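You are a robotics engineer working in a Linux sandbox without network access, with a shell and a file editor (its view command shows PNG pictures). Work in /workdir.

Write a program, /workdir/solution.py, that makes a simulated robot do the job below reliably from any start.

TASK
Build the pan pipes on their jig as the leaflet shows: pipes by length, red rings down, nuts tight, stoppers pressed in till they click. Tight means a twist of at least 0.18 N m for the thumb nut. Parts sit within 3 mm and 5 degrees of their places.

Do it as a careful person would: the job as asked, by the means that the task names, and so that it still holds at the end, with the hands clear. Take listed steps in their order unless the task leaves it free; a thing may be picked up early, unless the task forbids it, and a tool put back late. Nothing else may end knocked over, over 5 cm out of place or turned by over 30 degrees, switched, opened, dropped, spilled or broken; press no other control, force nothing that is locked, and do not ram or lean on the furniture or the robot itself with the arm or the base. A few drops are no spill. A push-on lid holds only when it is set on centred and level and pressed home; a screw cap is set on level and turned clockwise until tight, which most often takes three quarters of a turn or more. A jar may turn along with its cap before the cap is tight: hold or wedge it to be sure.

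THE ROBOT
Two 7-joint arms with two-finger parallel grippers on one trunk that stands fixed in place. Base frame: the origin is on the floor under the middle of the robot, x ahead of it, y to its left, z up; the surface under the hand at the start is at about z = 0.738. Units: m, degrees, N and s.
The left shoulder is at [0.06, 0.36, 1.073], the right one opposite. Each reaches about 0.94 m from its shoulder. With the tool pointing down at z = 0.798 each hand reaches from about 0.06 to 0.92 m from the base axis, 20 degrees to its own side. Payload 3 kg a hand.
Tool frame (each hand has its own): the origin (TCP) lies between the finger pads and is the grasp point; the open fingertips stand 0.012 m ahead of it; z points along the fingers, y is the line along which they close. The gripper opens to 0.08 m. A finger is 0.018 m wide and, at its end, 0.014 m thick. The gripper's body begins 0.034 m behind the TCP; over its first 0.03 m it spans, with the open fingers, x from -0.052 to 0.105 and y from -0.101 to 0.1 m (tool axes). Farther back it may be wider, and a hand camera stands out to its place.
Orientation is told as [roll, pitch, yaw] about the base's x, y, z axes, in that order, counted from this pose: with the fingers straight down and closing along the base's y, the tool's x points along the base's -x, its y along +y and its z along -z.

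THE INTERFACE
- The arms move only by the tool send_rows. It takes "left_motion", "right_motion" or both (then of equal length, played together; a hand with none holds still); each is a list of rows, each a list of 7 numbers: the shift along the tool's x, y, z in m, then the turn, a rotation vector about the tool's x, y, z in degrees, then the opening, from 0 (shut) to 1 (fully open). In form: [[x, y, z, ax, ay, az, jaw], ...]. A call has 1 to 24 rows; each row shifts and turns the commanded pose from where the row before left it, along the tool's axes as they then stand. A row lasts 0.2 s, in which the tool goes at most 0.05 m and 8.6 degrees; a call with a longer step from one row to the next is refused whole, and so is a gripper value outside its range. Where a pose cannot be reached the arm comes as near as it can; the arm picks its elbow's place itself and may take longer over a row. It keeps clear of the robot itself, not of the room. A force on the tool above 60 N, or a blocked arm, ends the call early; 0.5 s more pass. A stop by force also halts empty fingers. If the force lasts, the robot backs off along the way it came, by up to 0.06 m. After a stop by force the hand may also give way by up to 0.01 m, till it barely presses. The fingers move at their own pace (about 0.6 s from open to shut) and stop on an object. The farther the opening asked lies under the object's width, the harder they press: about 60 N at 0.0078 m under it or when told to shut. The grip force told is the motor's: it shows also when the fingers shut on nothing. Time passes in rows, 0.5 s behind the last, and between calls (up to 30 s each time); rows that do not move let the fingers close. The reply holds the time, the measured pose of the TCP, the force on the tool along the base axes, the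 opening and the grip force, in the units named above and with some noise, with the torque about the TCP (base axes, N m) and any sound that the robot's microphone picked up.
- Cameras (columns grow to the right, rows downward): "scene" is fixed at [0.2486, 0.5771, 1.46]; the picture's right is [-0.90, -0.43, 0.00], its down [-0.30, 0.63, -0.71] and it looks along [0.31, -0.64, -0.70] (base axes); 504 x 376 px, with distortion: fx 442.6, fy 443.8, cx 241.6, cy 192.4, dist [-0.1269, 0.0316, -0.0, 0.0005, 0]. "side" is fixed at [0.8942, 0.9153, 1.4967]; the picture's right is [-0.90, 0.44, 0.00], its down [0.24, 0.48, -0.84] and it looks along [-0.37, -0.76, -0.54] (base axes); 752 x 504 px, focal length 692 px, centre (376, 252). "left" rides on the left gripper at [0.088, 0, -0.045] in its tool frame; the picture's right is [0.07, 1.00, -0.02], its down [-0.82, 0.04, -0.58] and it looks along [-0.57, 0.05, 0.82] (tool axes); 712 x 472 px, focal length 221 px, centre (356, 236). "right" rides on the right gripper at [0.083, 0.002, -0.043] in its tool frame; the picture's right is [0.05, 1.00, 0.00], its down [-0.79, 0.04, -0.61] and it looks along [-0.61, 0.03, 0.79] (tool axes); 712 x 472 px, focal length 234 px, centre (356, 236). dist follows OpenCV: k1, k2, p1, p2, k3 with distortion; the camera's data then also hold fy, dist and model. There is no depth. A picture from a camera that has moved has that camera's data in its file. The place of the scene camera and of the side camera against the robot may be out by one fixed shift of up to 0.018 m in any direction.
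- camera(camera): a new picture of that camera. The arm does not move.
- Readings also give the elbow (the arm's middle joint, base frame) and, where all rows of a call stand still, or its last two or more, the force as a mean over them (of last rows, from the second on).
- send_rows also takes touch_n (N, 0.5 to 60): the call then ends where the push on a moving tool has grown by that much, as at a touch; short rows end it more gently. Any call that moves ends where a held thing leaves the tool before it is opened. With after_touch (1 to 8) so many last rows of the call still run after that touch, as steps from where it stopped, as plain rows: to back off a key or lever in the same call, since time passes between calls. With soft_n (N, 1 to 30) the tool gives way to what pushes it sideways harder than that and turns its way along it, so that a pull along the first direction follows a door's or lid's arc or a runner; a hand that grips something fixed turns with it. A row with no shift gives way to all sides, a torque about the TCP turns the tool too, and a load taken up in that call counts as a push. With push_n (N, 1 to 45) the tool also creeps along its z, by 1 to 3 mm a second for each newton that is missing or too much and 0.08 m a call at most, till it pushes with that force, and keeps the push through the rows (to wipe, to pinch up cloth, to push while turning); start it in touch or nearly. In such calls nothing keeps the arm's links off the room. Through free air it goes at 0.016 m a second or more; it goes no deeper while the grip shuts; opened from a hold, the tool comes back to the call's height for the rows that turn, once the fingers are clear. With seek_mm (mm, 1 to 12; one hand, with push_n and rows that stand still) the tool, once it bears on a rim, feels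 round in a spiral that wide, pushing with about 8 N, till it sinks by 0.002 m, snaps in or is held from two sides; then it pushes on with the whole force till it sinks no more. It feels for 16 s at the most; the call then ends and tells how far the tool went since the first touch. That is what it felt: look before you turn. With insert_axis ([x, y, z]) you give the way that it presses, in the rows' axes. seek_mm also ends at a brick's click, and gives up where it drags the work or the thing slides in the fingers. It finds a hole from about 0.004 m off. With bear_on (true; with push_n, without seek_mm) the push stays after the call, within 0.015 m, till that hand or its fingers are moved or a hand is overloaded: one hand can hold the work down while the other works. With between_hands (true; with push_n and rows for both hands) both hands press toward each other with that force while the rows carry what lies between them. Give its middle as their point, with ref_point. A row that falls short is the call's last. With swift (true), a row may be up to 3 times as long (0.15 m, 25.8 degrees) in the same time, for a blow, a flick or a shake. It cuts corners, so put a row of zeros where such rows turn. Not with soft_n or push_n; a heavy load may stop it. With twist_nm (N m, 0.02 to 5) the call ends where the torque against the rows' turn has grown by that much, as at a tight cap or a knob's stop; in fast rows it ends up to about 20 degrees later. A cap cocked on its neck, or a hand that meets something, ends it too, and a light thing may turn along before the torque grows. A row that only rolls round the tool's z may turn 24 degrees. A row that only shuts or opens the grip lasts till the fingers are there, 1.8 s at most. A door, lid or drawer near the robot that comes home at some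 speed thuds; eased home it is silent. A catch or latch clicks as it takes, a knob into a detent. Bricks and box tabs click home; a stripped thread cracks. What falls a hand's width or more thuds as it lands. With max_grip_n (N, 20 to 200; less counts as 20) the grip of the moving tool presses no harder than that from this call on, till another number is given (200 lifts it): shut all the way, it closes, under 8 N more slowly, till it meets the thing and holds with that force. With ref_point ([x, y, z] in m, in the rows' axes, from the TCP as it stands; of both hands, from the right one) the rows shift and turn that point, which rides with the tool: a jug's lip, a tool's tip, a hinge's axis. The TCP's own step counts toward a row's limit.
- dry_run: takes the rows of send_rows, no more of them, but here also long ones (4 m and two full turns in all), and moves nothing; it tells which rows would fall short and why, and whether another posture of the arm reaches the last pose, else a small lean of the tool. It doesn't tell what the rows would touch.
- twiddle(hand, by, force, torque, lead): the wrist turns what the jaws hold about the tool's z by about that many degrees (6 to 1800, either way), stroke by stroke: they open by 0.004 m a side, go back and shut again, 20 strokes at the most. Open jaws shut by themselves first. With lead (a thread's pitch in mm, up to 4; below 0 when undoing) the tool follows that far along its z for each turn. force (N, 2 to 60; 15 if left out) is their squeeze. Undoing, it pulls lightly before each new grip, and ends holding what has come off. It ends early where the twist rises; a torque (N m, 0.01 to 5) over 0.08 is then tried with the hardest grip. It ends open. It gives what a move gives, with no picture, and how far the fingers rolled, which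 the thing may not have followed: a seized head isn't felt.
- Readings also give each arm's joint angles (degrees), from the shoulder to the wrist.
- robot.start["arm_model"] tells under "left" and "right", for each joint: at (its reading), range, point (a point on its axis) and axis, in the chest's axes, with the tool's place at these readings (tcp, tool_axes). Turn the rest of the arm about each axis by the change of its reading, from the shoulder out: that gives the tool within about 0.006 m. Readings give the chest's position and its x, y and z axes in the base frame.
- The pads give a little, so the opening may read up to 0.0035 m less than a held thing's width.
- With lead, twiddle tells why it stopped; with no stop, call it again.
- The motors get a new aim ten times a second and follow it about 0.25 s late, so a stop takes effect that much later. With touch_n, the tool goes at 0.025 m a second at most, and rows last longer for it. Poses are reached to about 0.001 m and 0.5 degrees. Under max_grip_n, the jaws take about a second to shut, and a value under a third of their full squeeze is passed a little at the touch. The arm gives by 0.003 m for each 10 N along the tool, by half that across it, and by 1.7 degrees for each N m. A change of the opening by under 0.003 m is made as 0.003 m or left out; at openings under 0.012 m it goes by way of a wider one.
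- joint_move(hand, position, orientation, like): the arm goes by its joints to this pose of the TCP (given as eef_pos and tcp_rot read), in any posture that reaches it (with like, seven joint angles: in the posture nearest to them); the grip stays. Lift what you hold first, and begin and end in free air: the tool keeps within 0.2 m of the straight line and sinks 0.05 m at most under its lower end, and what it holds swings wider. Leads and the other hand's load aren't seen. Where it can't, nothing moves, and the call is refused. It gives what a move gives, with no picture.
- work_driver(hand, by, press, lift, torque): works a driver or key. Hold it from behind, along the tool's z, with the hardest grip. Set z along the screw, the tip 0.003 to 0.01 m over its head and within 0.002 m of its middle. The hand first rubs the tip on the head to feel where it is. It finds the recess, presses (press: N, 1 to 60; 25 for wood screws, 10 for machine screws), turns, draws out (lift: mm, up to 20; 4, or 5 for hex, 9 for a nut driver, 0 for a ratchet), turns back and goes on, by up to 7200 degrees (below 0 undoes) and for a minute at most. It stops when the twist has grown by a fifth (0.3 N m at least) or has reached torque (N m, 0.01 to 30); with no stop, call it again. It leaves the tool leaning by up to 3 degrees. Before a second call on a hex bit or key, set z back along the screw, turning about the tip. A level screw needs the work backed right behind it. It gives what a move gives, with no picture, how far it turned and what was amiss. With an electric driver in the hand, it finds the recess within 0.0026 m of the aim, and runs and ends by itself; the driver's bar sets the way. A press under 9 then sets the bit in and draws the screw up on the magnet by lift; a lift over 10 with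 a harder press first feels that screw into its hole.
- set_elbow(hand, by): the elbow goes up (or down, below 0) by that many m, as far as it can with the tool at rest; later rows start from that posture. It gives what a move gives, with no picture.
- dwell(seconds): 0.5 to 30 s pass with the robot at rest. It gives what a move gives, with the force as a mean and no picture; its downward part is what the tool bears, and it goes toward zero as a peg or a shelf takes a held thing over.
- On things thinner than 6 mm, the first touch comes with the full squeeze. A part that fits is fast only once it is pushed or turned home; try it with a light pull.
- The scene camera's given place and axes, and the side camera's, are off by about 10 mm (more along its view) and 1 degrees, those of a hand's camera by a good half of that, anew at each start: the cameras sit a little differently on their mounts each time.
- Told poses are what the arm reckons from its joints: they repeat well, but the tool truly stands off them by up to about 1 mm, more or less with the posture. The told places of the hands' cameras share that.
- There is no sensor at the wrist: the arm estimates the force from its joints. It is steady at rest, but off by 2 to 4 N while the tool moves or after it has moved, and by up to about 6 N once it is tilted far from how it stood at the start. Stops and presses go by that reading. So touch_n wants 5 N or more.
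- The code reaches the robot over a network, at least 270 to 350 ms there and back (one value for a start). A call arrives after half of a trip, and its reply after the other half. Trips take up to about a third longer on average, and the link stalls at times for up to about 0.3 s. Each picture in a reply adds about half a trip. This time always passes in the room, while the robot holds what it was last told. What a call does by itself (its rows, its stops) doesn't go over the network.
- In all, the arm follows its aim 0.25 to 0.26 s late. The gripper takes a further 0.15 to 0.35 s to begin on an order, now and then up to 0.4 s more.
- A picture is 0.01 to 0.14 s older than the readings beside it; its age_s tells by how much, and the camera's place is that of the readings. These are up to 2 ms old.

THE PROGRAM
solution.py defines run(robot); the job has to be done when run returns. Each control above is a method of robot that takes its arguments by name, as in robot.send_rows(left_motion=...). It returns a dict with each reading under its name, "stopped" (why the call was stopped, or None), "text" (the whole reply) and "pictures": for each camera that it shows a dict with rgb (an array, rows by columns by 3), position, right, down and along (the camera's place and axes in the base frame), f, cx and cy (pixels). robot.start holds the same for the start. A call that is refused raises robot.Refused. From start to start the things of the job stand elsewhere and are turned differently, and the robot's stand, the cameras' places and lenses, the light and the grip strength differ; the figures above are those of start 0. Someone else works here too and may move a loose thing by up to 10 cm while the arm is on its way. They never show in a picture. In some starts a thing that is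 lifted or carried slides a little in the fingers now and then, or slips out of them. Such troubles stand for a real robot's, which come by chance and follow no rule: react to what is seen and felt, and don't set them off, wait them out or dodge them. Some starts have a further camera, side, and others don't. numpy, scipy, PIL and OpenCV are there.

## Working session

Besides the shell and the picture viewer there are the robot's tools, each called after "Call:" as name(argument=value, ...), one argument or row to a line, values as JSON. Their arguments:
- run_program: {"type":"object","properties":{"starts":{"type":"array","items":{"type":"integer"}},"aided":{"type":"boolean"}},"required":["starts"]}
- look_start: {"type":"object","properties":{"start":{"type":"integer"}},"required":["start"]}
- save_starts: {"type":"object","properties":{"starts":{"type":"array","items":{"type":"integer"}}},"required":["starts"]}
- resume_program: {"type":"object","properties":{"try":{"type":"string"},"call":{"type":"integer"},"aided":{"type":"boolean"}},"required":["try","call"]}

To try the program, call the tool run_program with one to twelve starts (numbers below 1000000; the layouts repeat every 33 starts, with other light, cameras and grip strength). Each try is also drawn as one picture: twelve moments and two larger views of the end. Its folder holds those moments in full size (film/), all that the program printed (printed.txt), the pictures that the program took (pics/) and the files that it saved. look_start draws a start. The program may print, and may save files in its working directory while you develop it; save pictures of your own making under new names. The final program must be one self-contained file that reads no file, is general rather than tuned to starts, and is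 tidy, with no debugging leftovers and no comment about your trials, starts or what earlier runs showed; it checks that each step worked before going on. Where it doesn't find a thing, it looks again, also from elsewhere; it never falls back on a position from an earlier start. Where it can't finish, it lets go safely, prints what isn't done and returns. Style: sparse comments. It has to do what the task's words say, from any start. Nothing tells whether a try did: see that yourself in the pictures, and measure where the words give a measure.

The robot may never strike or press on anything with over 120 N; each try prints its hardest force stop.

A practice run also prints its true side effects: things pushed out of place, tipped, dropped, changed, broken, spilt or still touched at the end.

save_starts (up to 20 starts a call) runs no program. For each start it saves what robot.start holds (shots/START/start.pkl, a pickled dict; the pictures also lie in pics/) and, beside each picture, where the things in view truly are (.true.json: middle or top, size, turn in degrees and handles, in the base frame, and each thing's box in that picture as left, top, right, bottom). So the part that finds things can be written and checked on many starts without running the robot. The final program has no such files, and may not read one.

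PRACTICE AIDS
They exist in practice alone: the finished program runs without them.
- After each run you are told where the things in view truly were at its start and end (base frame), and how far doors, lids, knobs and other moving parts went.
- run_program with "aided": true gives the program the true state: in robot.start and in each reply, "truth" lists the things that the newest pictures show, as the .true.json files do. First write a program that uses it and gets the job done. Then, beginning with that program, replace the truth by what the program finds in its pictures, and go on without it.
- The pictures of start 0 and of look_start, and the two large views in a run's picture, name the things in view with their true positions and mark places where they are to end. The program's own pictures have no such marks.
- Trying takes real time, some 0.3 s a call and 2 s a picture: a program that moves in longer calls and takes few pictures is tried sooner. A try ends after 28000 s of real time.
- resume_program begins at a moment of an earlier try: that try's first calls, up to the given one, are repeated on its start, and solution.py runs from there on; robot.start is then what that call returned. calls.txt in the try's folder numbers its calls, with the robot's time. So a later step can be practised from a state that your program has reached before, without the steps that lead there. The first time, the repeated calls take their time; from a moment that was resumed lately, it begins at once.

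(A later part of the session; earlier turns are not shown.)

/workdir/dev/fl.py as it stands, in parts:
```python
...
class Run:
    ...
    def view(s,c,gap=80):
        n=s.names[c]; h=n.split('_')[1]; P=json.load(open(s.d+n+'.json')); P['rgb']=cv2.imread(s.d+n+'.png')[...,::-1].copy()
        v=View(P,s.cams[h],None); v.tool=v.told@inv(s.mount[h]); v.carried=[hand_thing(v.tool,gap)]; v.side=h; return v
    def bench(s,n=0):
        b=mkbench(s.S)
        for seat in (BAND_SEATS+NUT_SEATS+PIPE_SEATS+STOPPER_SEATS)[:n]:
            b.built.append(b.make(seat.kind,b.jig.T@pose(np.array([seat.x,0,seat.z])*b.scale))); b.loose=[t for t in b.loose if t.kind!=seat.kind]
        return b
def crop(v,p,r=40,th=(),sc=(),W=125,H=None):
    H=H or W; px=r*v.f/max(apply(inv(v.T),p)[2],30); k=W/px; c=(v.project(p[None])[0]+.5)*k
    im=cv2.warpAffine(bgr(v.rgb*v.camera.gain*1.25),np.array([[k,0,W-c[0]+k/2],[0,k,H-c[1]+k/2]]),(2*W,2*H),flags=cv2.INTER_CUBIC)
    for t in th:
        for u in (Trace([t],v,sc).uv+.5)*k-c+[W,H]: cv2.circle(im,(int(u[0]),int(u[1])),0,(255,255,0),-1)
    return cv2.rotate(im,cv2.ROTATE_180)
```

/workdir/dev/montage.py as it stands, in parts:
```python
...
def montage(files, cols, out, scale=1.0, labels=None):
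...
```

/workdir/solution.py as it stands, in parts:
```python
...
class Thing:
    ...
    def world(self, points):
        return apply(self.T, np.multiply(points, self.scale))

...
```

Call:
run_program(
  starts=[92,98,90,83,84,85,70,71,73,74,77,79],
)

```text
start 92: the simulator could not run this start; take another

start 98: the program ran to its end; ended at 2318 s after 1158 calls; force stops 0; side effects: none; picture: runs/037_start98/film.png
truly, at the start (base frame, m): post band middle [0.363, 0.214, 0.775], turned 88.0 degrees; plain band middle [0.434, -0.112, 0.757], turned -80.0 degrees; cane pipe middle [0.5, 0.31, 0.842], turned 129.0 degrees; cane pipe middle [0.545, 0.409, 0.831], turned 160.0 degrees; cane pipe middle [0.666, -0.197, 0.823], turned 140.0 degrees; cane pipe middle [0.594, -0.25, 0.81], turned -73.0 degrees; cane pipe middle [0.604, 0.322, 0.803], turned -111.0 degrees; cane pipe middle [0.569, -0.166, 0.793], turned -42.0 degrees; cane pipe middle [0.502, 0.368, 0.788], turned 134.0 degrees; cane pipe middle [0.65, -0.141, 0.783], turned -113.0 degrees; thumb nut middle [0.458, 0.336, 0.75], turned -134.0 degrees; thumb nut middle [0.542, -0.214, 0.75], turned -169.0 degrees; pipe stopper middle [0.42, 0.237, 0.752], turned 106.0 degrees; pipe stopper middle [0.484, 0.19, 0.752], turned 119.0 degrees; pipe stopper middle [0.434, 0.143, 0.752], turned -103.0 degrees; pipe stopper middle [0.434, 0.104, 0.752], turned 89.0 degrees
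truly, at the end (base frame, m): post band middle [0.579, 0.079, 0.803], turned 100.0 degrees; plain band middle [0.579, 0.079, 0.813], turned -80.0 degrees; cane pipe middle [0.565, 0.156, 0.863], turned 175.0 degrees; cane pipe middle [0.569, 0.134, 0.852], turned -110.0 degrees; cane pipe middle [0.574, 0.112, 0.843], turned -115.0 degrees; cane pipe middle [0.577, 0.09, 0.83], turned -37.0 degrees; cane pipe middle [0.581, 0.068, 0.824], turned -39.0 degrees; cane pipe middle [0.585, 0.045, 0.814], turned 62.0 degrees; cane pipe middle [0.589, 0.023, 0.808], turned -135.0 degrees; cane pipe middle [0.593, 0.001, 0.804], turned -115.0 degrees; thumb nut middle [0.556, 0.204, 0.825], turned -65.0 degrees; thumb nut middle [0.601, -0.047, 0.825], turned 11.0 degrees; pipe stopper middle [0.577, 0.09, 0.897], turned -71.0 degrees; pipe stopper middle [0.585, 0.045, 0.865], turned -89.0 degrees; pipe stopper middle [0.581, 0.068, 0.884], turned -71.0 degrees; pipe stopper middle [0.565, 0.156, 0.963], turned -86.0 degrees
fit the pipe 6: the pipe 6 slipped out of the fingers
fit the stopper of pipe 8: the stopper slipped out of the fingers
The pan pipes are built.

start 90: the program ran to its end; ended at 2131 s after 1086 calls; force stops 0; side effects: none; picture: runs/037_start90/film.png
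truly, at the start (base frame, m): post band middle [0.534, 0.119, 0.783], turned -97.0 degrees; plain band middle [0.493, -0.216, 0.76], turned -97.0 degrees; cane pipe middle [0.772, 0.18, 0.848], turned -128.0 degrees; cane pipe middle [0.731, -0.31, 0.837], turned 107.0 degrees; cane pipe middle [0.672, -0.386, 0.828], turned 28.0 degrees; cane pipe middle [0.752, 0.23, 0.814], turned -157.0 degrees; cane pipe middle [0.613, -0.363, 0.808], turned 144.0 degrees; cane pipe middle [0.638, -0.307, 0.797], turned -80.0 degrees; cane pipe middle [0.703, 0.232, 0.792], turned 92.0 degrees; cane pipe middle [0.695, 0.172, 0.787], turned -2.0 degrees; thumb nut middle [0.595, 0.159, 0.753], turned -138.0 degrees; thumb nut middle [0.594, -0.271, 0.753], turned 114.0 degrees; pipe stopper middle [0.583, 0.113, 0.755], turned -84.0 degrees; pipe stopper middle [0.465, 0.091, 0.745], turned 164.0 degrees; pipe stopper middle [0.484, 0.007, 0.755], turned -88.0 degrees; pipe stopper middle [0.621, -0.037, 0.755], turned -2.0 degrees
truly, at the end (base frame, m): post band middle [0.691, -0.069, 0.808], turned -97.0 degrees; plain band middle [0.691, -0.069, 0.818], turned -97.0 degrees; cane pipe middle [0.7, 0.011, 0.869], turned -113.0 degrees; cane pipe middle [0.698, -0.012, 0.858], turned -169.0 degrees; cane pipe middle [0.695, -0.035, 0.849], turned 29.0 degrees; cane pipe middle [0.692, -0.058, 0.836], turned -157.0 degrees; cane pipe middle [0.69, -0.081, 0.829], turned 143.0 degrees; cane pipe middle [0.687, -0.104, 0.819], turned -81.0 degrees; cane pipe middle [0.685, -0.127, 0.813], turned 120.0 degrees; cane pipe middle [0.682, -0.149, 0.809], turned 65.0 degrees; thumb nut middle [0.675, -0.199, 0.83], turned 82.0 degrees; thumb nut middle [0.706, 0.061, 0.83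], turned 89.0 degrees; pipe stopper middle [0.695, -0.035, 0.932], turned -88.0 degrees; pipe stopper middle [0.69, -0.081, 0.891], turned 148.0 degrees; pipe stopper middle [0.692, -0.058, 0.905], turned -88.0 degrees; pipe stopper middle [0.682, -0.149, 0.851], turned -110.0 degrees
The pan pipes are built.

start 83: the program ran to its end; ended at 2076 s after 1034 calls; force stops 0; side effects: none; picture: runs/037_start83/film.png
truly, at the start (base frame, m): post band middle [0.433, 0.185, 0.785], turned -89.0 degrees; plain band middle [0.439, -0.144, 0.764], turned -89.0 degrees; cane pipe middle [0.576, -0.223, 0.849], turned -64.0 degrees; cane pipe middle [0.644, 0.268, 0.838], turned 172.0 degrees; cane pipe middle [0.655, 0.328, 0.829], turned 142.0 degrees; cane pipe middle [0.567, -0.277, 0.816], turned 97.0 degrees; cane pipe middle [0.578, 0.271, 0.81], turned 146.0 degrees; cane pipe middle [0.638, -0.215, 0.8], turned 28.0 degrees; cane pipe middle [0.551, 0.34, 0.794], turned 139.0 degrees; cane pipe middle [0.648, -0.26, 0.79], turned 105.0 degrees; thumb nut middle [0.542, 0.295, 0.757], turned 124.0 degrees; thumb nut middle [0.53, -0.233, 0.757], turned 159.0 degrees; pipe stopper middle [0.361, 0.202, 0.748], turned 81.0 degrees; pipe stopper middle [0.532, 0.13, 0.758], turned 63.0 degrees; pipe stopper middle [0.513, 0.075, 0.761], turned -111.0 degrees; pipe stopper middle [0.494, 0.035, 0.761], turned 69.0 degrees
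truly, at the end (base frame, m): post band middle [0.609, 0.023, 0.81], turned -89.0 degrees; plain band middle [0.61, 0.024, 0.82], turned -89.0 degrees; cane pipe middle [0.608, 0.102, 0.87], turned -65.0 degrees; cane pipe middle [0.608, 0.08, 0.859], turned -112.0 degrees; cane pipe middle [0.609, 0.057, 0.85], turned -113.0 degrees; cane pipe middle [0.609, 0.034, 0.837], turned 100.0 degrees; cane pipe middle [0.61, 0.012, 0.83], turned 102.0 degrees; cane pipe middle [0.61, -0.01, 0.82], turned 30.0 degrees; cane pipe middle [0.611, -0.033, 0.815], turned 22.0 degrees; cane pipe middle [0.611, -0.055, 0.81], turned 107.0 degrees; thumb nut middle [0.606, 0.151, 0.832], turned 92.0 degrees; thumb nut middle [0.612, -0.104, 0.832], turned 134.0 degrees; pipe stopper middle [0.609, 0.034, 0.904], turned 97.0 degrees; pipe stopper middle [0.61, -0.01, 0.871], turned -52.0 degrees; pipe stopper middle [0.608, 0.08, 0.948], turned -20.0 degrees; pipe stopper middle [0.609, 0.057, 0.93], turned 38.0 degrees
The pan pipes are built.

start 84: the program ran to its end; ended at 2326 s after 1124 calls; force stops 0; side effects: none; picture: runs/037_start84/film.png
truly, at the start (base frame, m): post band middle [0.498, 0.273, 0.787], turned -81.0 degrees; plain band middle [0.514, -0.051, 0.762], turned 83.0 degrees; cane pipe middle [0.657, 0.455, 0.851], turned 10.0 degrees; cane pipe middle [0.735, -0.181, 0.84], turned 41.0 degrees; cane pipe middle [0.749, -0.115, 0.831], turned -141.0 degrees; cane pipe middle [0.687, 0.381, 0.818], turned 118.0 degrees; cane pipe middle [0.603, 0.37, 0.812], turned 23.0 degrees; cane pipe middle [0.692, -0.158, 0.802], turned 89.0 degrees; cane pipe middle [0.59, 0.427, 0.796], turned -106.0 degrees; cane pipe middle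 [0.67, -0.114, 0.792], turned 28.0 degrees; thumb nut middle [0.531, 0.37, 0.758], turned -17.0 degrees; thumb nut middle [0.588, -0.173, 0.758], turned 74.0 degrees; pipe stopper middle [0.531, 0.314, 0.76], turned -70.0 degrees; pipe stopper middle [0.443, 0.232, 0.752], turned 84.0 degrees; pipe stopper middle [0.593, 0.182, 0.76], turned -93.0 degrees; pipe stopper middle [0.433, 0.18, 0.752], turned -133.0 degrees
truly, at the end (base frame, m): post band middle [0.684, 0.137, 0.812], turned -83.0 degrees; plain band middle [0.684, 0.137, 0.822], turned 97.0 degrees; cane pipe middle [0.674, 0.216, 0.872], turned 30.0 degrees; cane pipe middle [0.677, 0.193, 0.861], turned 146.0 degrees; cane pipe middle [0.68, 0.17, 0.852], turned -140.0 degrees; cane pipe middle [0.682, 0.148, 0.839], turned -156.0 degrees; cane pipe middle [0.685, 0.125, 0.832], turned 82.0 degrees; cane pipe middle [0.688, 0.103, 0.822], turned 90.0 degrees; cane pipe middle [0.69, 0.081, 0.817], turned -31.0 degrees; cane pipe middle [0.693, 0.057, 0.813], turned 115.0 degrees; thumb nut middle [0.669, 0.265, 0.834], turned -167.0 degrees; thumb nut middle [0.699, 0.009, 0.834], turned -36.0 degrees; pipe stopper middle [0.682, 0.148, 0.907], turned -73.0 degrees; pipe stopper middle [0.677, 0.193, 0.951], turned -153.0 degrees; pipe stopper middle [0.69, 0.081, 0.863], turned -102.0 degrees; pipe stopper middle [0.674, 0.216, 0.973], turned 61.0 degrees
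The pan pipes are built.

start 85: the program ran to its end; ended at 1715 s after 905 calls; force stops 0; side effects: none; picture: runs/037_start85/film.png
truly, at the start (base frame, m): post band middle [0.509, 0.021, 0.787], turned -99.0 degrees; plain band middle [0.444, -0.283, 0.763], turned 70.0 degrees; cane pipe middle [0.566, -0.491, 0.852], turned -136.0 degrees; cane pipe middle [0.654, 0.151, 0.841], turned -2.0 degrees; cane pipe middle [0.685, 0.066, 0.832], turned 50.0 degrees; cane pipe middle [0.589, -0.415, 0.819], turned -132.0 degrees; cane pipe middle [0.738, 0.117, 0.812], turned -75.0 degrees; cane pipe middle [0.748, 0.075, 0.802], turned -45.0 degrees; cane pipe middle [0.652, -0.425, 0.796], turned -136.0 degrees; cane pipe middle [0.653, -0.467, 0.792], turned -13.0 degrees; thumb nut middle [0.628, 0.059, 0.758], turned -36.0 degrees; thumb nut middle [0.537, -0.37, 0.758], turned -65.0 degrees; pipe stopper middle [0.571, -0.004, 0.763], turned -100.0 degrees; pipe stopper middle [0.614, -0.015, 0.76], turned 10.0 degrees; pipe stopper middle [0.591, -0.121, 0.76], turned 168.0 degrees; pipe stopper middle [0.54, -0.148, 0.76], turned -177.0 degrees
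truly, at the end (base frame, m): post band middle [0.656, -0.171, 0.812], turned -99.0 degrees; plain band middle [0.656, -0.171, 0.822], turned 81.0 degrees; cane pipe middle [0.668, -0.092, 0.873], turned -137.0 degrees; cane pipe middle [0.665, -0.115, 0.862], turned -1.0 degrees; cane pipe middle [0.661, -0.137, 0.853], turned 80.0 degrees; cane pipe middle [0.657, -0.159, 0.839], turned -134.0 degrees; cane pipe middle [0.654, -0.182, 0.833], turned -62.0 degrees; cane pipe middle [0.65, -0.204, 0.823], turned 44.0 degrees; cane pipe middle [0.647, -0.227, 0.817], turned -136.0 degrees; cane pipe middle [0.643, -0.25, 0.813], turned 18.0 degrees; thumb nut middle [0.677, -0.043, 0.834], turned -88.0 degrees; thumb nut middle [0.635, -0.298, 0.834], turned 112.0 degrees; pipe stopper middle [0.665, -0.115, 0.952], turned -115.0 degrees; pipe stopper middle [0.654, -0.182, 0.894], turned -94.0 degrees; pipe stopper middle [0.65, -0.204, 0.874], turned -107.0 degrees; pipe stopper middle [0.643, -0.25, 0.854], turned -109.0 degrees
The pan pipes are built.

start 70: the program ran to its end; ended at 2666 s after 1424 calls; force stops 0; side effects: none; picture: runs/037_start70/film.png
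truly, at the start (base frame, m): post band middle [0.477, 0.215, 0.786], turned -79.0 degrees; plain band middle [0.568, -0.153, 0.763], turned 105.0 degrees; cane pipe middle [0.803, -0.162, 0.852], turned -156.0 degrees; cane pipe middle [0.683, 0.338, 0.841], turned -119.0 degrees; cane pipe middle [0.736, -0.185, 0.832], turned 4.0 degrees; cane pipe middle [0.809, -0.204, 0.818], turned 150.0 degrees; cane pipe middle [0.612, 0.374, 0.811], turned -170.0 degrees; cane pipe middle [0.659, 0.423, 0.801], turned -107.0 degrees; cane pipe middle [0.626, 0.335, 0.795], turned -81.0 degrees; cane pipe middle [0.772, -0.237, 0.79], turned 139.0 degrees; thumb nut middle [0.544, 0.298, 0.756], turned -141.0 degrees; thumb nut middle [0.641, -0.207, 0.756], turned 143.0 degrees; pipe stopper middle [0.542, 0.213, 0.758], turned -62.0 degrees; pipe stopper middle [0.554, 0.196, 0.758], turned -86.0 degrees; pipe stopper middle [0.61, 0.149, 0.758], turned 177.0 degrees; pipe stopper middle [0.575, 0.053, 0.758], turned 118.0 degrees
truly, at the end (base frame, m): post band middle [0.71, 0.082, 0.811], turned -76.0 degrees; plain band middle [0.71, 0.082, 0.822], turned 104.0 degrees; cane pipe middle [0.689, 0.162, 0.874], turned -124.0 degrees; cane pipe middle [0.695, 0.139, 0.863], turned -43.0 degrees; cane pipe middle [0.701, 0.116, 0.853], turned 104.0 degrees; cane pipe middle [0.707, 0.093, 0.84], turned 177.0 degrees; cane pipe middle [0.713, 0.07, 0.833], turned -38.0 degrees; cane pipe middle [0.719, 0.047, 0.822], turned -34.0 degrees; cane pipe middle [0.725, 0.025, 0.817], turned -58.0 degrees; cane pipe middle [0.731, 0.002, 0.812], turned -112.0 degrees; thumb nut middle [0.742, -0.048, 0.834], turned 68.0 degrees; thumb nut middle [0.677, 0.212, 0.834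], turned 20.0 degrees; pipe stopper middle [0.731, 0.002, 0.855], turned 114.0 degrees; pipe stopper middle [0.725, 0.025, 0.864], turned -89.0 degrees; pipe stopper middle [0.719, 0.047, 0.876], turned -82.0 degrees; pipe stopper middle [0.713, 0.07, 0.896], turned -100.0 degrees
fit the left nut: the nut does not get tight
fit the stopper of pipe 8: the stopper slipped out of the fingers
The pan pipes are built.

start 71: the program ran to its end; ended at 2004 s after 1057 calls; force stops 0; side effects: none; picture: runs/037_start71/film.png
truly, at the start (base frame, m): post band middle [0.498, 0.189, 0.79], turned -94.0 degrees; plain band middle [0.456, -0.139, 0.765], turned 68.0 degrees; cane pipe middle [0.736, 0.262, 0.855], turned -70.0 degrees; cane pipe middle [0.695, 0.332, 0.844], turned -112.0 degrees; cane pipe middle [0.698, -0.231, 0.835], turned 171.0 degrees; cane pipe middle [0.675, -0.319, 0.822], turned -99.0 degrees; cane pipe middle [0.655, 0.28, 0.815], turned 149.0 degrees; cane pipe middle [0.591, -0.312, 0.805], turned -129.0 degrees; cane pipe middle [0.599, -0.235, 0.8], turned 2.0 degrees; cane pipe middle [0.631, 0.335, 0.795], turned -19.0 degrees; thumb nut middle [0.588, 0.295, 0.761], turned 62.0 degrees; thumb nut middle [0.545, -0.285, 0.761], turned -174.0 degrees; pipe stopper middle [0.546, 0.2, 0.763], turned -152.0 degrees; pipe stopper middle [0.556, 0.162, 0.763], turned -156.0 degrees; pipe stopper middle [0.529, 0.062, 0.763], turned -134.0 degrees; pipe stopper middle [0.568, 0.06, 0.766], turned -74.0 degrees
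truly, at the end (base frame, m): post band middle [0.662, 0.011, 0.815], turned -94.0 degrees; plain band middle [0.662, 0.011, 0.826], turned 86.0 degrees; cane pipe middle [0.669, 0.09, 0.876], turned -55.0 degrees; cane pipe middle [0.666, 0.068, 0.865], turned -81.0 degrees; cane pipe middle [0.665, 0.045, 0.856], turned -96.0 degrees; cane pipe middle [0.663, 0.022, 0.843], turned -98.0 degrees; cane pipe middle [0.662, 0.0, 0.836], turned 178.0 degrees; cane pipe middle [0.66, -0.023, 0.826], turned -94.0 degrees; cane pipe middle [0.658, -0.046, 0.821], turned -1.0 degrees; cane pipe middle [0.656, -0.069, 0.816], turned 52.0 degrees; thumb nut middle [0.653, -0.119, 0.838], turned -92.0 degrees; thumb nut middle [0.672, 0.14, 0.838], turned 144.0 degrees; pipe stopper middle [0.66, -0.023, 0.878], turned -54.0 degrees; pipe stopper middle [0.656, -0.069, 0.858], turned -102.0 degrees; pipe stopper middle [0.662, 0.0, 0.898], turned -85.0 degrees; pipe stopper middle [0.666, 0.068, 0.956], turned 19.0 degrees
The pan pipes are built.

start 73: the program ran to its end; ended at 2302 s after 1137 calls; force stops 1, the hardest at 61 N; side effects: none; picture: runs/037_start73/film.png
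truly, at the start (base frame, m): post band middle [0.423, 0.158, 0.78], turned -102.0 degrees; plain band middle [0.412, -0.174, 0.761], turned -90.0 degrees; cane pipe middle [0.635, 0.243, 0.848], turned -23.0 degrees; cane pipe middle [0.61, -0.317, 0.837], turned 24.0 degrees; cane pipe middle [0.562, 0.324, 0.828], turned 63.0 degrees; cane pipe middle [0.547, -0.243, 0.815], turned 98.0 degrees; cane pipe middle [0.615, 0.334, 0.808], turned 141.0 degrees; cane pipe middle [0.628, -0.243, 0.798], turned 79.0 degrees; cane pipe middle [0.557, 0.243, 0.792], turned -67.0 degrees; cane pipe middle [0.534, -0.303, 0.788], turned 0.0 degrees; thumb nut middle [0.511, 0.244, 0.754], turned -14.0 degrees; thumb nut middle [0.482, -0.265, 0.754], turned 36.0 degrees; pipe stopper middle [0.473, 0.179, 0.756], turned -114.0 degrees; pipe stopper middle [0.502, 0.098, 0.759], turned 134.0 degrees; pipe stopper middle [0.489, 0.066, 0.759], turned -117.0 degrees; pipe stopper middle [0.488, 0.018, 0.759], turned 37.0 degrees
truly, at the end (base frame, m): post band middle [0.59, -0.007, 0.808], turned -90.0 degrees; plain band middle [0.59, -0.007, 0.819], turned -90.0 degrees; cane pipe middle [0.591, 0.074, 0.869], turned -23.0 degrees; cane pipe middle [0.591, 0.051, 0.858], turned 114.0 degrees; cane pipe middle [0.591, 0.028, 0.849], turned 90.0 degrees; cane pipe middle [0.591, 0.005, 0.836], turned 99.0 degrees; cane pipe middle [0.59, -0.018, 0.829], turned 113.0 degrees; cane pipe middle [0.59, -0.041, 0.819], turned 79.0 degrees; cane pipe middle [0.59, -0.065, 0.813], turned -68.0 degrees; cane pipe middle [0.59, -0.088, 0.809], turned -1.0 degrees; thumb nut middle [0.591, 0.123, 0.83], turned 109.0 degrees; thumb nut middle [0.59, -0.138, 0.83], turned -41.0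 degrees; pipe stopper middle [0.59, -0.041, 0.871], turned -99.0 degrees; pipe stopper middle [0.59, -0.018, 0.891], turned -30.0 degrees; pipe stopper middle [0.591, 0.051, 0.949], turned -41.0 degrees; pipe stopper middle [0.591, 0.074, 0.972], turned 44.0 degrees
fit the stopper of pipe 3: the stopper slipped out of the fingers
fit the stopper of pipe 5: the stopper slipped out of the fingers
The pan pipes are built.

start 74: the program ran to its end; ended at 1776 s after 937 calls; force stops 0; side effects: none; picture: runs/037_start74/film.png
truly, at the start (base frame, m): post band middle [0.439, 0.058, 0.776], turned -95.0 degrees; plain band middle [0.407, -0.29, 0.753], turned -95.0 degrees; cane pipe middle [0.662, 0.1, 0.843], turned 56.0 degrees; cane pipe middle [0.647, -0.453, 0.832], turned -96.0 degrees; cane pipe middle [0.652, 0.197, 0.822], turned 95.0 degrees; cane pipe middle [0.564, -0.439, 0.808], turned -28.0 degrees; cane pipe middle [0.612, -0.395, 0.801], turned 65.0 degrees; cane pipe middle [0.604, 0.118, 0.791], turned -144.0 degrees; cane pipe middle [0.586, 0.209, 0.785], turned -115.0 degrees; cane pipe middle [0.541, -0.38, 0.781], turned 47.0 degrees; thumb nut middle [0.553, 0.065, 0.745], turned -62.0 degrees; thumb nut middle [0.522, -0.409, 0.745], turned -29.0 degrees; pipe stopper middle [0.516, 0.051, 0.751], turned 23.0 degrees; pipe stopper middle [0.537, -0.013, 0.747], turned 157.0 degrees; pipe stopper middle [0.497, -0.028, 0.747], turned 104.0 degrees; pipe stopper middle [0.507, -0.077, 0.75], turned -14.0 degrees
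truly, at the end (base frame, m): post band middle [0.607, -0.133, 0.801], turned -95.0 degrees; plain band middle [0.607, -0.132, 0.812], turned -95.0 degrees; cane pipe middle [0.615, -0.049, 0.865], turned 57.0 degrees; cane pipe middle [0.612, -0.073, 0.854], turned -36.0 degrees; cane pipe middle [0.61, -0.096, 0.844], turned 109.0 degrees; cane pipe middle [0.608, -0.12, 0.83], turned -17.0 degrees; cane pipe middle [0.606, -0.144, 0.823], turned 65.0 degrees; cane pipe middle [0.604, -0.168, 0.813], turned -131.0 degrees; cane pipe middle [0.602, -0.192, 0.807], turned -116.0 degrees; cane pipe middle [0.599, -0.216, 0.802], turned 47.0 degrees; thumb nut middle [0.595, -0.268, 0.825], turned 63.0 degrees; thumb nut middle [0.62, 0.002, 0.825], turned 144.0 degrees; pipe stopper middle [0.615, -0.049, 0.972], turned -17.0 degrees; pipe stopper middle [0.602, -0.192, 0.855], turned -40.0 degrees; pipe stopper middle [0.599, -0.216, 0.846], turned -105.0 degrees; pipe stopper middle [0.606, -0.144, 0.888], turned 38.0 degrees
fit the stopper of pipe 6: the stopper slipped out of the fingers
The pan pipes are built.

start 77: the program ran to its end; ended at 2108 s after 1105 calls; force stops 0; side effects: none; picture: runs/037_start77/film.png
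truly, at the start (base frame, m): post band middle [0.489, 0.079, 0.786], turned 82.0 degrees; plain band middle [0.505, -0.265, 0.765], turned 105.0 degrees; cane pipe middle [0.735, -0.288, 0.855], turned 159.0 degrees; cane pipe middle [0.71, 0.195, 0.844], turned 117.0 degrees; cane pipe middle [0.742, -0.388, 0.835], turned -21.0 degrees; cane pipe middle [0.647, 0.251, 0.821], turned -179.0 degrees; cane pipe middle [0.594, 0.261, 0.814], turned 105.0 degrees; cane pipe middle [0.61, 0.167, 0.804], turned -148.0 degrees; cane pipe middle [0.666, -0.394, 0.799], turned -79.0 degrees; cane pipe middle [0.662, -0.313, 0.794], turned 79.0 degrees; thumb nut middle [0.559, 0.215, 0.76], turned 40.0 degrees; thumb nut middle [0.575, -0.373, 0.76], turned 145.0 degrees; pipe stopper middle [0.59, 0.075, 0.762], turned 31.0 degrees; pipe stopper middle [0.559, 0.046, 0.765], turned 102.0 degrees; pipe stopper middle [0.522, -0.021, 0.762], turned -86.0 degrees; pipe stopper middle [0.6, -0.061, 0.762], turned 123.0 degrees
truly, at the end (base frame, m): post band middle [0.675, -0.063, 0.814], turned 97.0 degrees; plain band middle [0.675, -0.063, 0.825], turned 97.0 degrees; cane pipe middle [0.666, 0.017, 0.876], turned -171.0 degrees; cane pipe middle [0.668, -0.006, 0.865], turned 177.0 degrees; cane pipe middle [0.671, -0.029, 0.856], turned 9.0 degrees; cane pipe middle [0.674, -0.052, 0.842], turned -119.0 degrees; cane pipe middle [0.676, -0.075, 0.836], turned 133.0 degrees; cane pipe middle [0.679, -0.098, 0.826], turned -135.0 degrees; cane pipe middle [0.682, -0.12, 0.82], turned -83.0 degrees; cane pipe middle [0.684, -0.143, 0.815], turned 82.0 degrees; thumb nut middle [0.66, 0.067, 0.837], turned -28.0 degrees; thumb nut middle [0.69, -0.192, 0.837],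 turned -91.0 degrees; pipe stopper middle [0.679, -0.098, 0.878], turned -107.0 degrees; pipe stopper middle [0.666, 0.017, 0.978], turned 110.0 degrees; pipe stopper middle [0.676, -0.075, 0.898], turned -77.0 degrees; pipe stopper middle [0.684, -0.143, 0.857], turned 32.0 degrees
fit the stopper of pipe 8: the grip missed the stopper
The pan pipes are built.

start 79: the program ran to its end; ended at 2968 s after 1386 calls; force stops 0; side effects: none; picture: runs/037_start79/film.png
truly, at the start (base frame, m): post band middle [0.557, -0.025, 0.783], turned 80.0 degrees; plain band middle [0.489, -0.357, 0.757], turned 74.0 degrees; cane pipe middle [0.741, -0.482, 0.851], turned 89.0 degrees; cane pipe middle [0.796, 0.088, 0.839], turned -83.0 degrees; cane pipe middle [0.71, 0.064, 0.83], turned 29.0 degrees; cane pipe middle [0.723, -0.527, 0.816], turned -16.0 degrees; cane pipe middle [0.796, 0.05, 0.809], turned 33.0 degrees; cane pipe middle [0.724, 0.143, 0.798], turned 91.0 degrees; cane pipe middle [0.647, -0.517, 0.793], turned 118.0 degrees; cane pipe middle [0.657, -0.452, 0.788], turned 12.0 degrees; thumb nut middle [0.624, 0.116, 0.753], turned -170.0 degrees; thumb nut middle [0.603, -0.44, 0.753], turned 39.0 degrees; pipe stopper middle [0.639, 0.008, 0.755], turned 3.0 degrees; pipe stopper middle [0.589, -0.074, 0.755], turned 160.0 degrees; pipe stopper middle [0.512, -0.086, 0.755], turned 169.0 degrees; pipe stopper middle [0.613, -0.169, 0.758], turned 36.0 degrees
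truly, at the end (base frame, m): post band middle [0.716, -0.209, 0.809], turned 82.0 degrees; plain band middle [0.716, -0.209, 0.82], turned 82.0 degrees; cane pipe middle [0.727, -0.126, 0.873], turned -151.0 degrees; cane pipe middle [0.724, -0.15, 0.861], turned -55.0 degrees; cane pipe middle [0.721, -0.173, 0.852], turned 29.0 degrees; cane pipe middle [0.718, -0.197, 0.838], turned -2.0 degrees; cane pipe middle [0.714, -0.221, 0.831], turned 94.0 degrees; cane pipe middle [0.711, -0.245, 0.82], turned 130.0 degrees; cane pipe middle [0.708, -0.268, 0.815], turned 117.0 degrees; cane pipe middle [0.704, -0.292, 0.81], turned 9.0 degrees; thumb nut middle [0.697, -0.343, 0.832], turned 169.0 degrees; thumb nut middle [0.735, -0.074, 0.832], turned 92.0 degrees; pipe stopper middle [0.704, -0.292, 0.853], turned 88.0 degrees; pipe stopper middle [0.711, -0.245, 0.874], turned -91.0 degrees; pipe stopper middle [0.718, -0.197, 0.909], turned 73.0 degrees; pipe stopper middle [0.724, -0.15, 0.956], turned 126.0 degrees
fit the stopper of pipe 4: the stopper slipped out of the fingers
fit the stopper of pipe 4: something is in the way under the stopper
fit the stopper of pipe 4: something is in the way under the stopper
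fit the stopper of pipe 4: the stopper slipped out of the fingers
fit the stopper of pipe 5: something is in the way under the stopper
fit the stopper of pipe 5: something is in the way under the stopper
fit the stopper of pipe 7: the grip missed the stopper
fit the stopper of pipe 8: the fingers were stopped on the way to the stopper
fit the stopper of pipe 8: the fingers were stopped on the way to the stopper
fit the stopper of pipe 8: the left arm fell short
fit the stopper of pipe 8: the fingers were stopped on the way to the stopper
fit the stopper of pipe 8: the fingers were stopped on the way to the stopper
fit the stopper of pipe 8: the fingers were stopped on the way to the stopper
fit the stopper of pipe 8: the fingers were stopped on the way to the stopper
fit the stopper of pipe 8: the stopper slipped out of the fingers
fit the stopper of pipe 8: the stopper slipped out of the fingers
The pan pipes are built.
```

```bash
cd /workdir/dev; cmp ../solution.py ../runs/037_start98/solution.py && echo "same file"; cat > t106.py <<'E'
from fl import *
ims=[];lab=[]
for run in sys.argv[2:]:
    r=Run(run); b=r.bench(20); v=r.view(r.calls[-1])
    ims.append(crop(v,b.jig.world([0,0,135]),165,W=200,H=135)); lab.append(run)
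montage(ims,4,sys.argv[1],labels=lab)
E
(OMP_NUM_THREADS=1 python3 t106.py m1.png 037_start{71,73,74,77,79} > o1.txt 2>&1 &); OMP_NUM_THREADS=1 python3 t106.py m.png 037_start{98,90,83,84,85,70} >/dev/null; OMP_NUM_THREADS=1 python3 t106.py m.png 037_start{98,90,83,84,85,70,71,73,74,77,79}
```

```text
same file
```

View /workdir/dev/m.png

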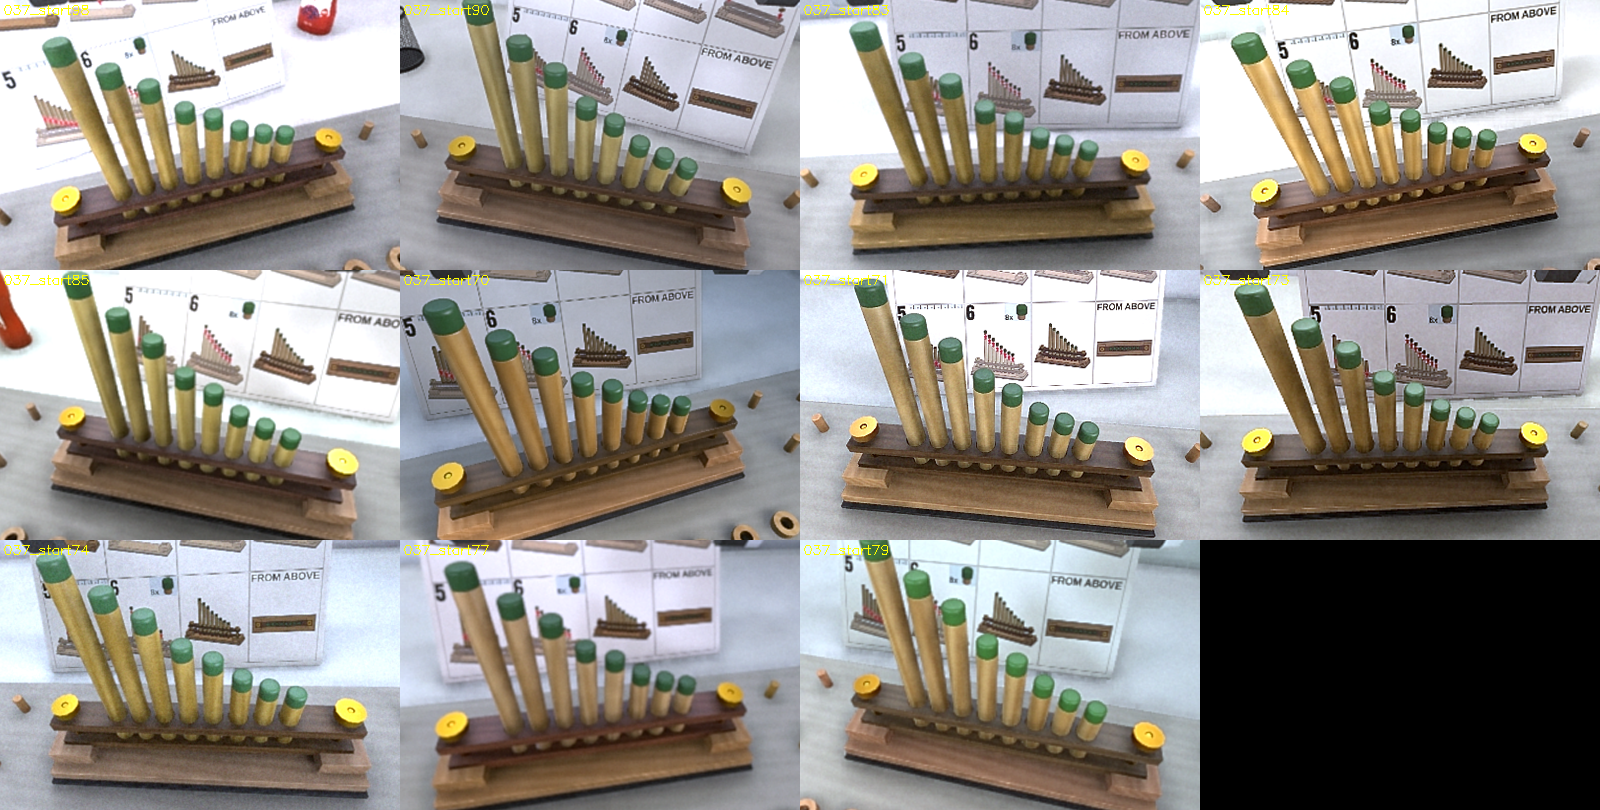

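```bash
cd /workdir && wc -l solution.py && python3 -m py_compile solution.py && echo compiled && grep -nE "open\(|pickle|truth|imwrite|\.save\(|np\.load|import os" solution.py; echo "---"; ls -d */ ; echo "---"; find . -name "solution*.py" -newermt "1970-01-01" | sort | tail -8; echo "---"; for f in $(find . -path "*037*" -name "solution*.py"); do cmp solution.py $f && echo "same as $f"; done; echo "--- comments"; grep -nE "^\s*#|  # " solution.py | head -60
```

```text
1875 solution.py
compiled
1376:    def is_open(self, move, lift):
1721:            if not (self.planner.is_open(move, seat.lead + 9) and self.reach(move)):
---
__pycache__/
dev/
pics/
runs/
shots/
src/
start0/
---
./runs/037_start77/solution.py
./runs/037_start79/solution.py
./runs/037_start83/solution.py
./runs/037_start84/solution.py
./runs/037_start85/solution.py
./runs/037_start90/solution.py
./runs/037_start98/solution.py
./solution.py
---
same as ./runs/037_start98/solution.py
same as ./runs/037_start79/solution.py
same as ./runs/037_start70/solution.py
same as ./runs/037_start83/solution.py
same as ./runs/037_start77/solution.py
same as ./runs/037_start71/solution.py
same as ./runs/037_start74/solution.py
same as ./runs/037_start73/solution.py
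same as ./runs/037_start84/solution.py
same as ./runs/037_start85/solution.py
same as ./runs/037_start90/solution.py
--- comments
16:# Nominal sizes; the kit's scale is measured.
26:# For a small thing: where its bulk is along its axis, and the bulk's height and the axis' tilt in each stance.
28:# A finger in steps from its tip: half its width, its inner and outer face, and the span along the tool.
651:        if family(best.kind) != 'band' and 1 < tilt_of(best) < 179:  # the grips count on a level y axis
734:                if ring > 3 * np.median(cane) and light > 4.5:  # a band is reddish too, but darker than cane
1053:# hold: the tool's pose on the thing; builds: whether the thing can be built in when it is held so.
1057:# How far a route swings out, and whether it leaves and arrives at right angles.
1281:                if building and family(thing.kind) in ('pipe', 'stopper'):  # from the left, the longer pipes would hide it
1389:# x, z: the place on the jig; lead: how far above it the part meets the work; short: how far above it the part may stop.
1401:# Where a camera looks at first: x toward its own side, y, distance, yaw and pitch.
1404:# Where a laden hand looks at the seat from: toward the seat, sideways and up.
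1407:# Where a part is tried in turn, along and across the camera's view, when it lands on the rim of its seat.
1658:            if seat.kind in PIPES and seat.short <= left < seat.lead - 15:  # it stands on the lower band
1688:            if miss[2] > 24 and seat.kind != 'nut':  # it is set in anew; a nut would catch on its thread
1735:        for margin in (3, 0, -3):  # standing pipes are planned for with a wide margin of their own
1759:            for _ in range(4 * stopped):  # the torque reading is only good at rest
```

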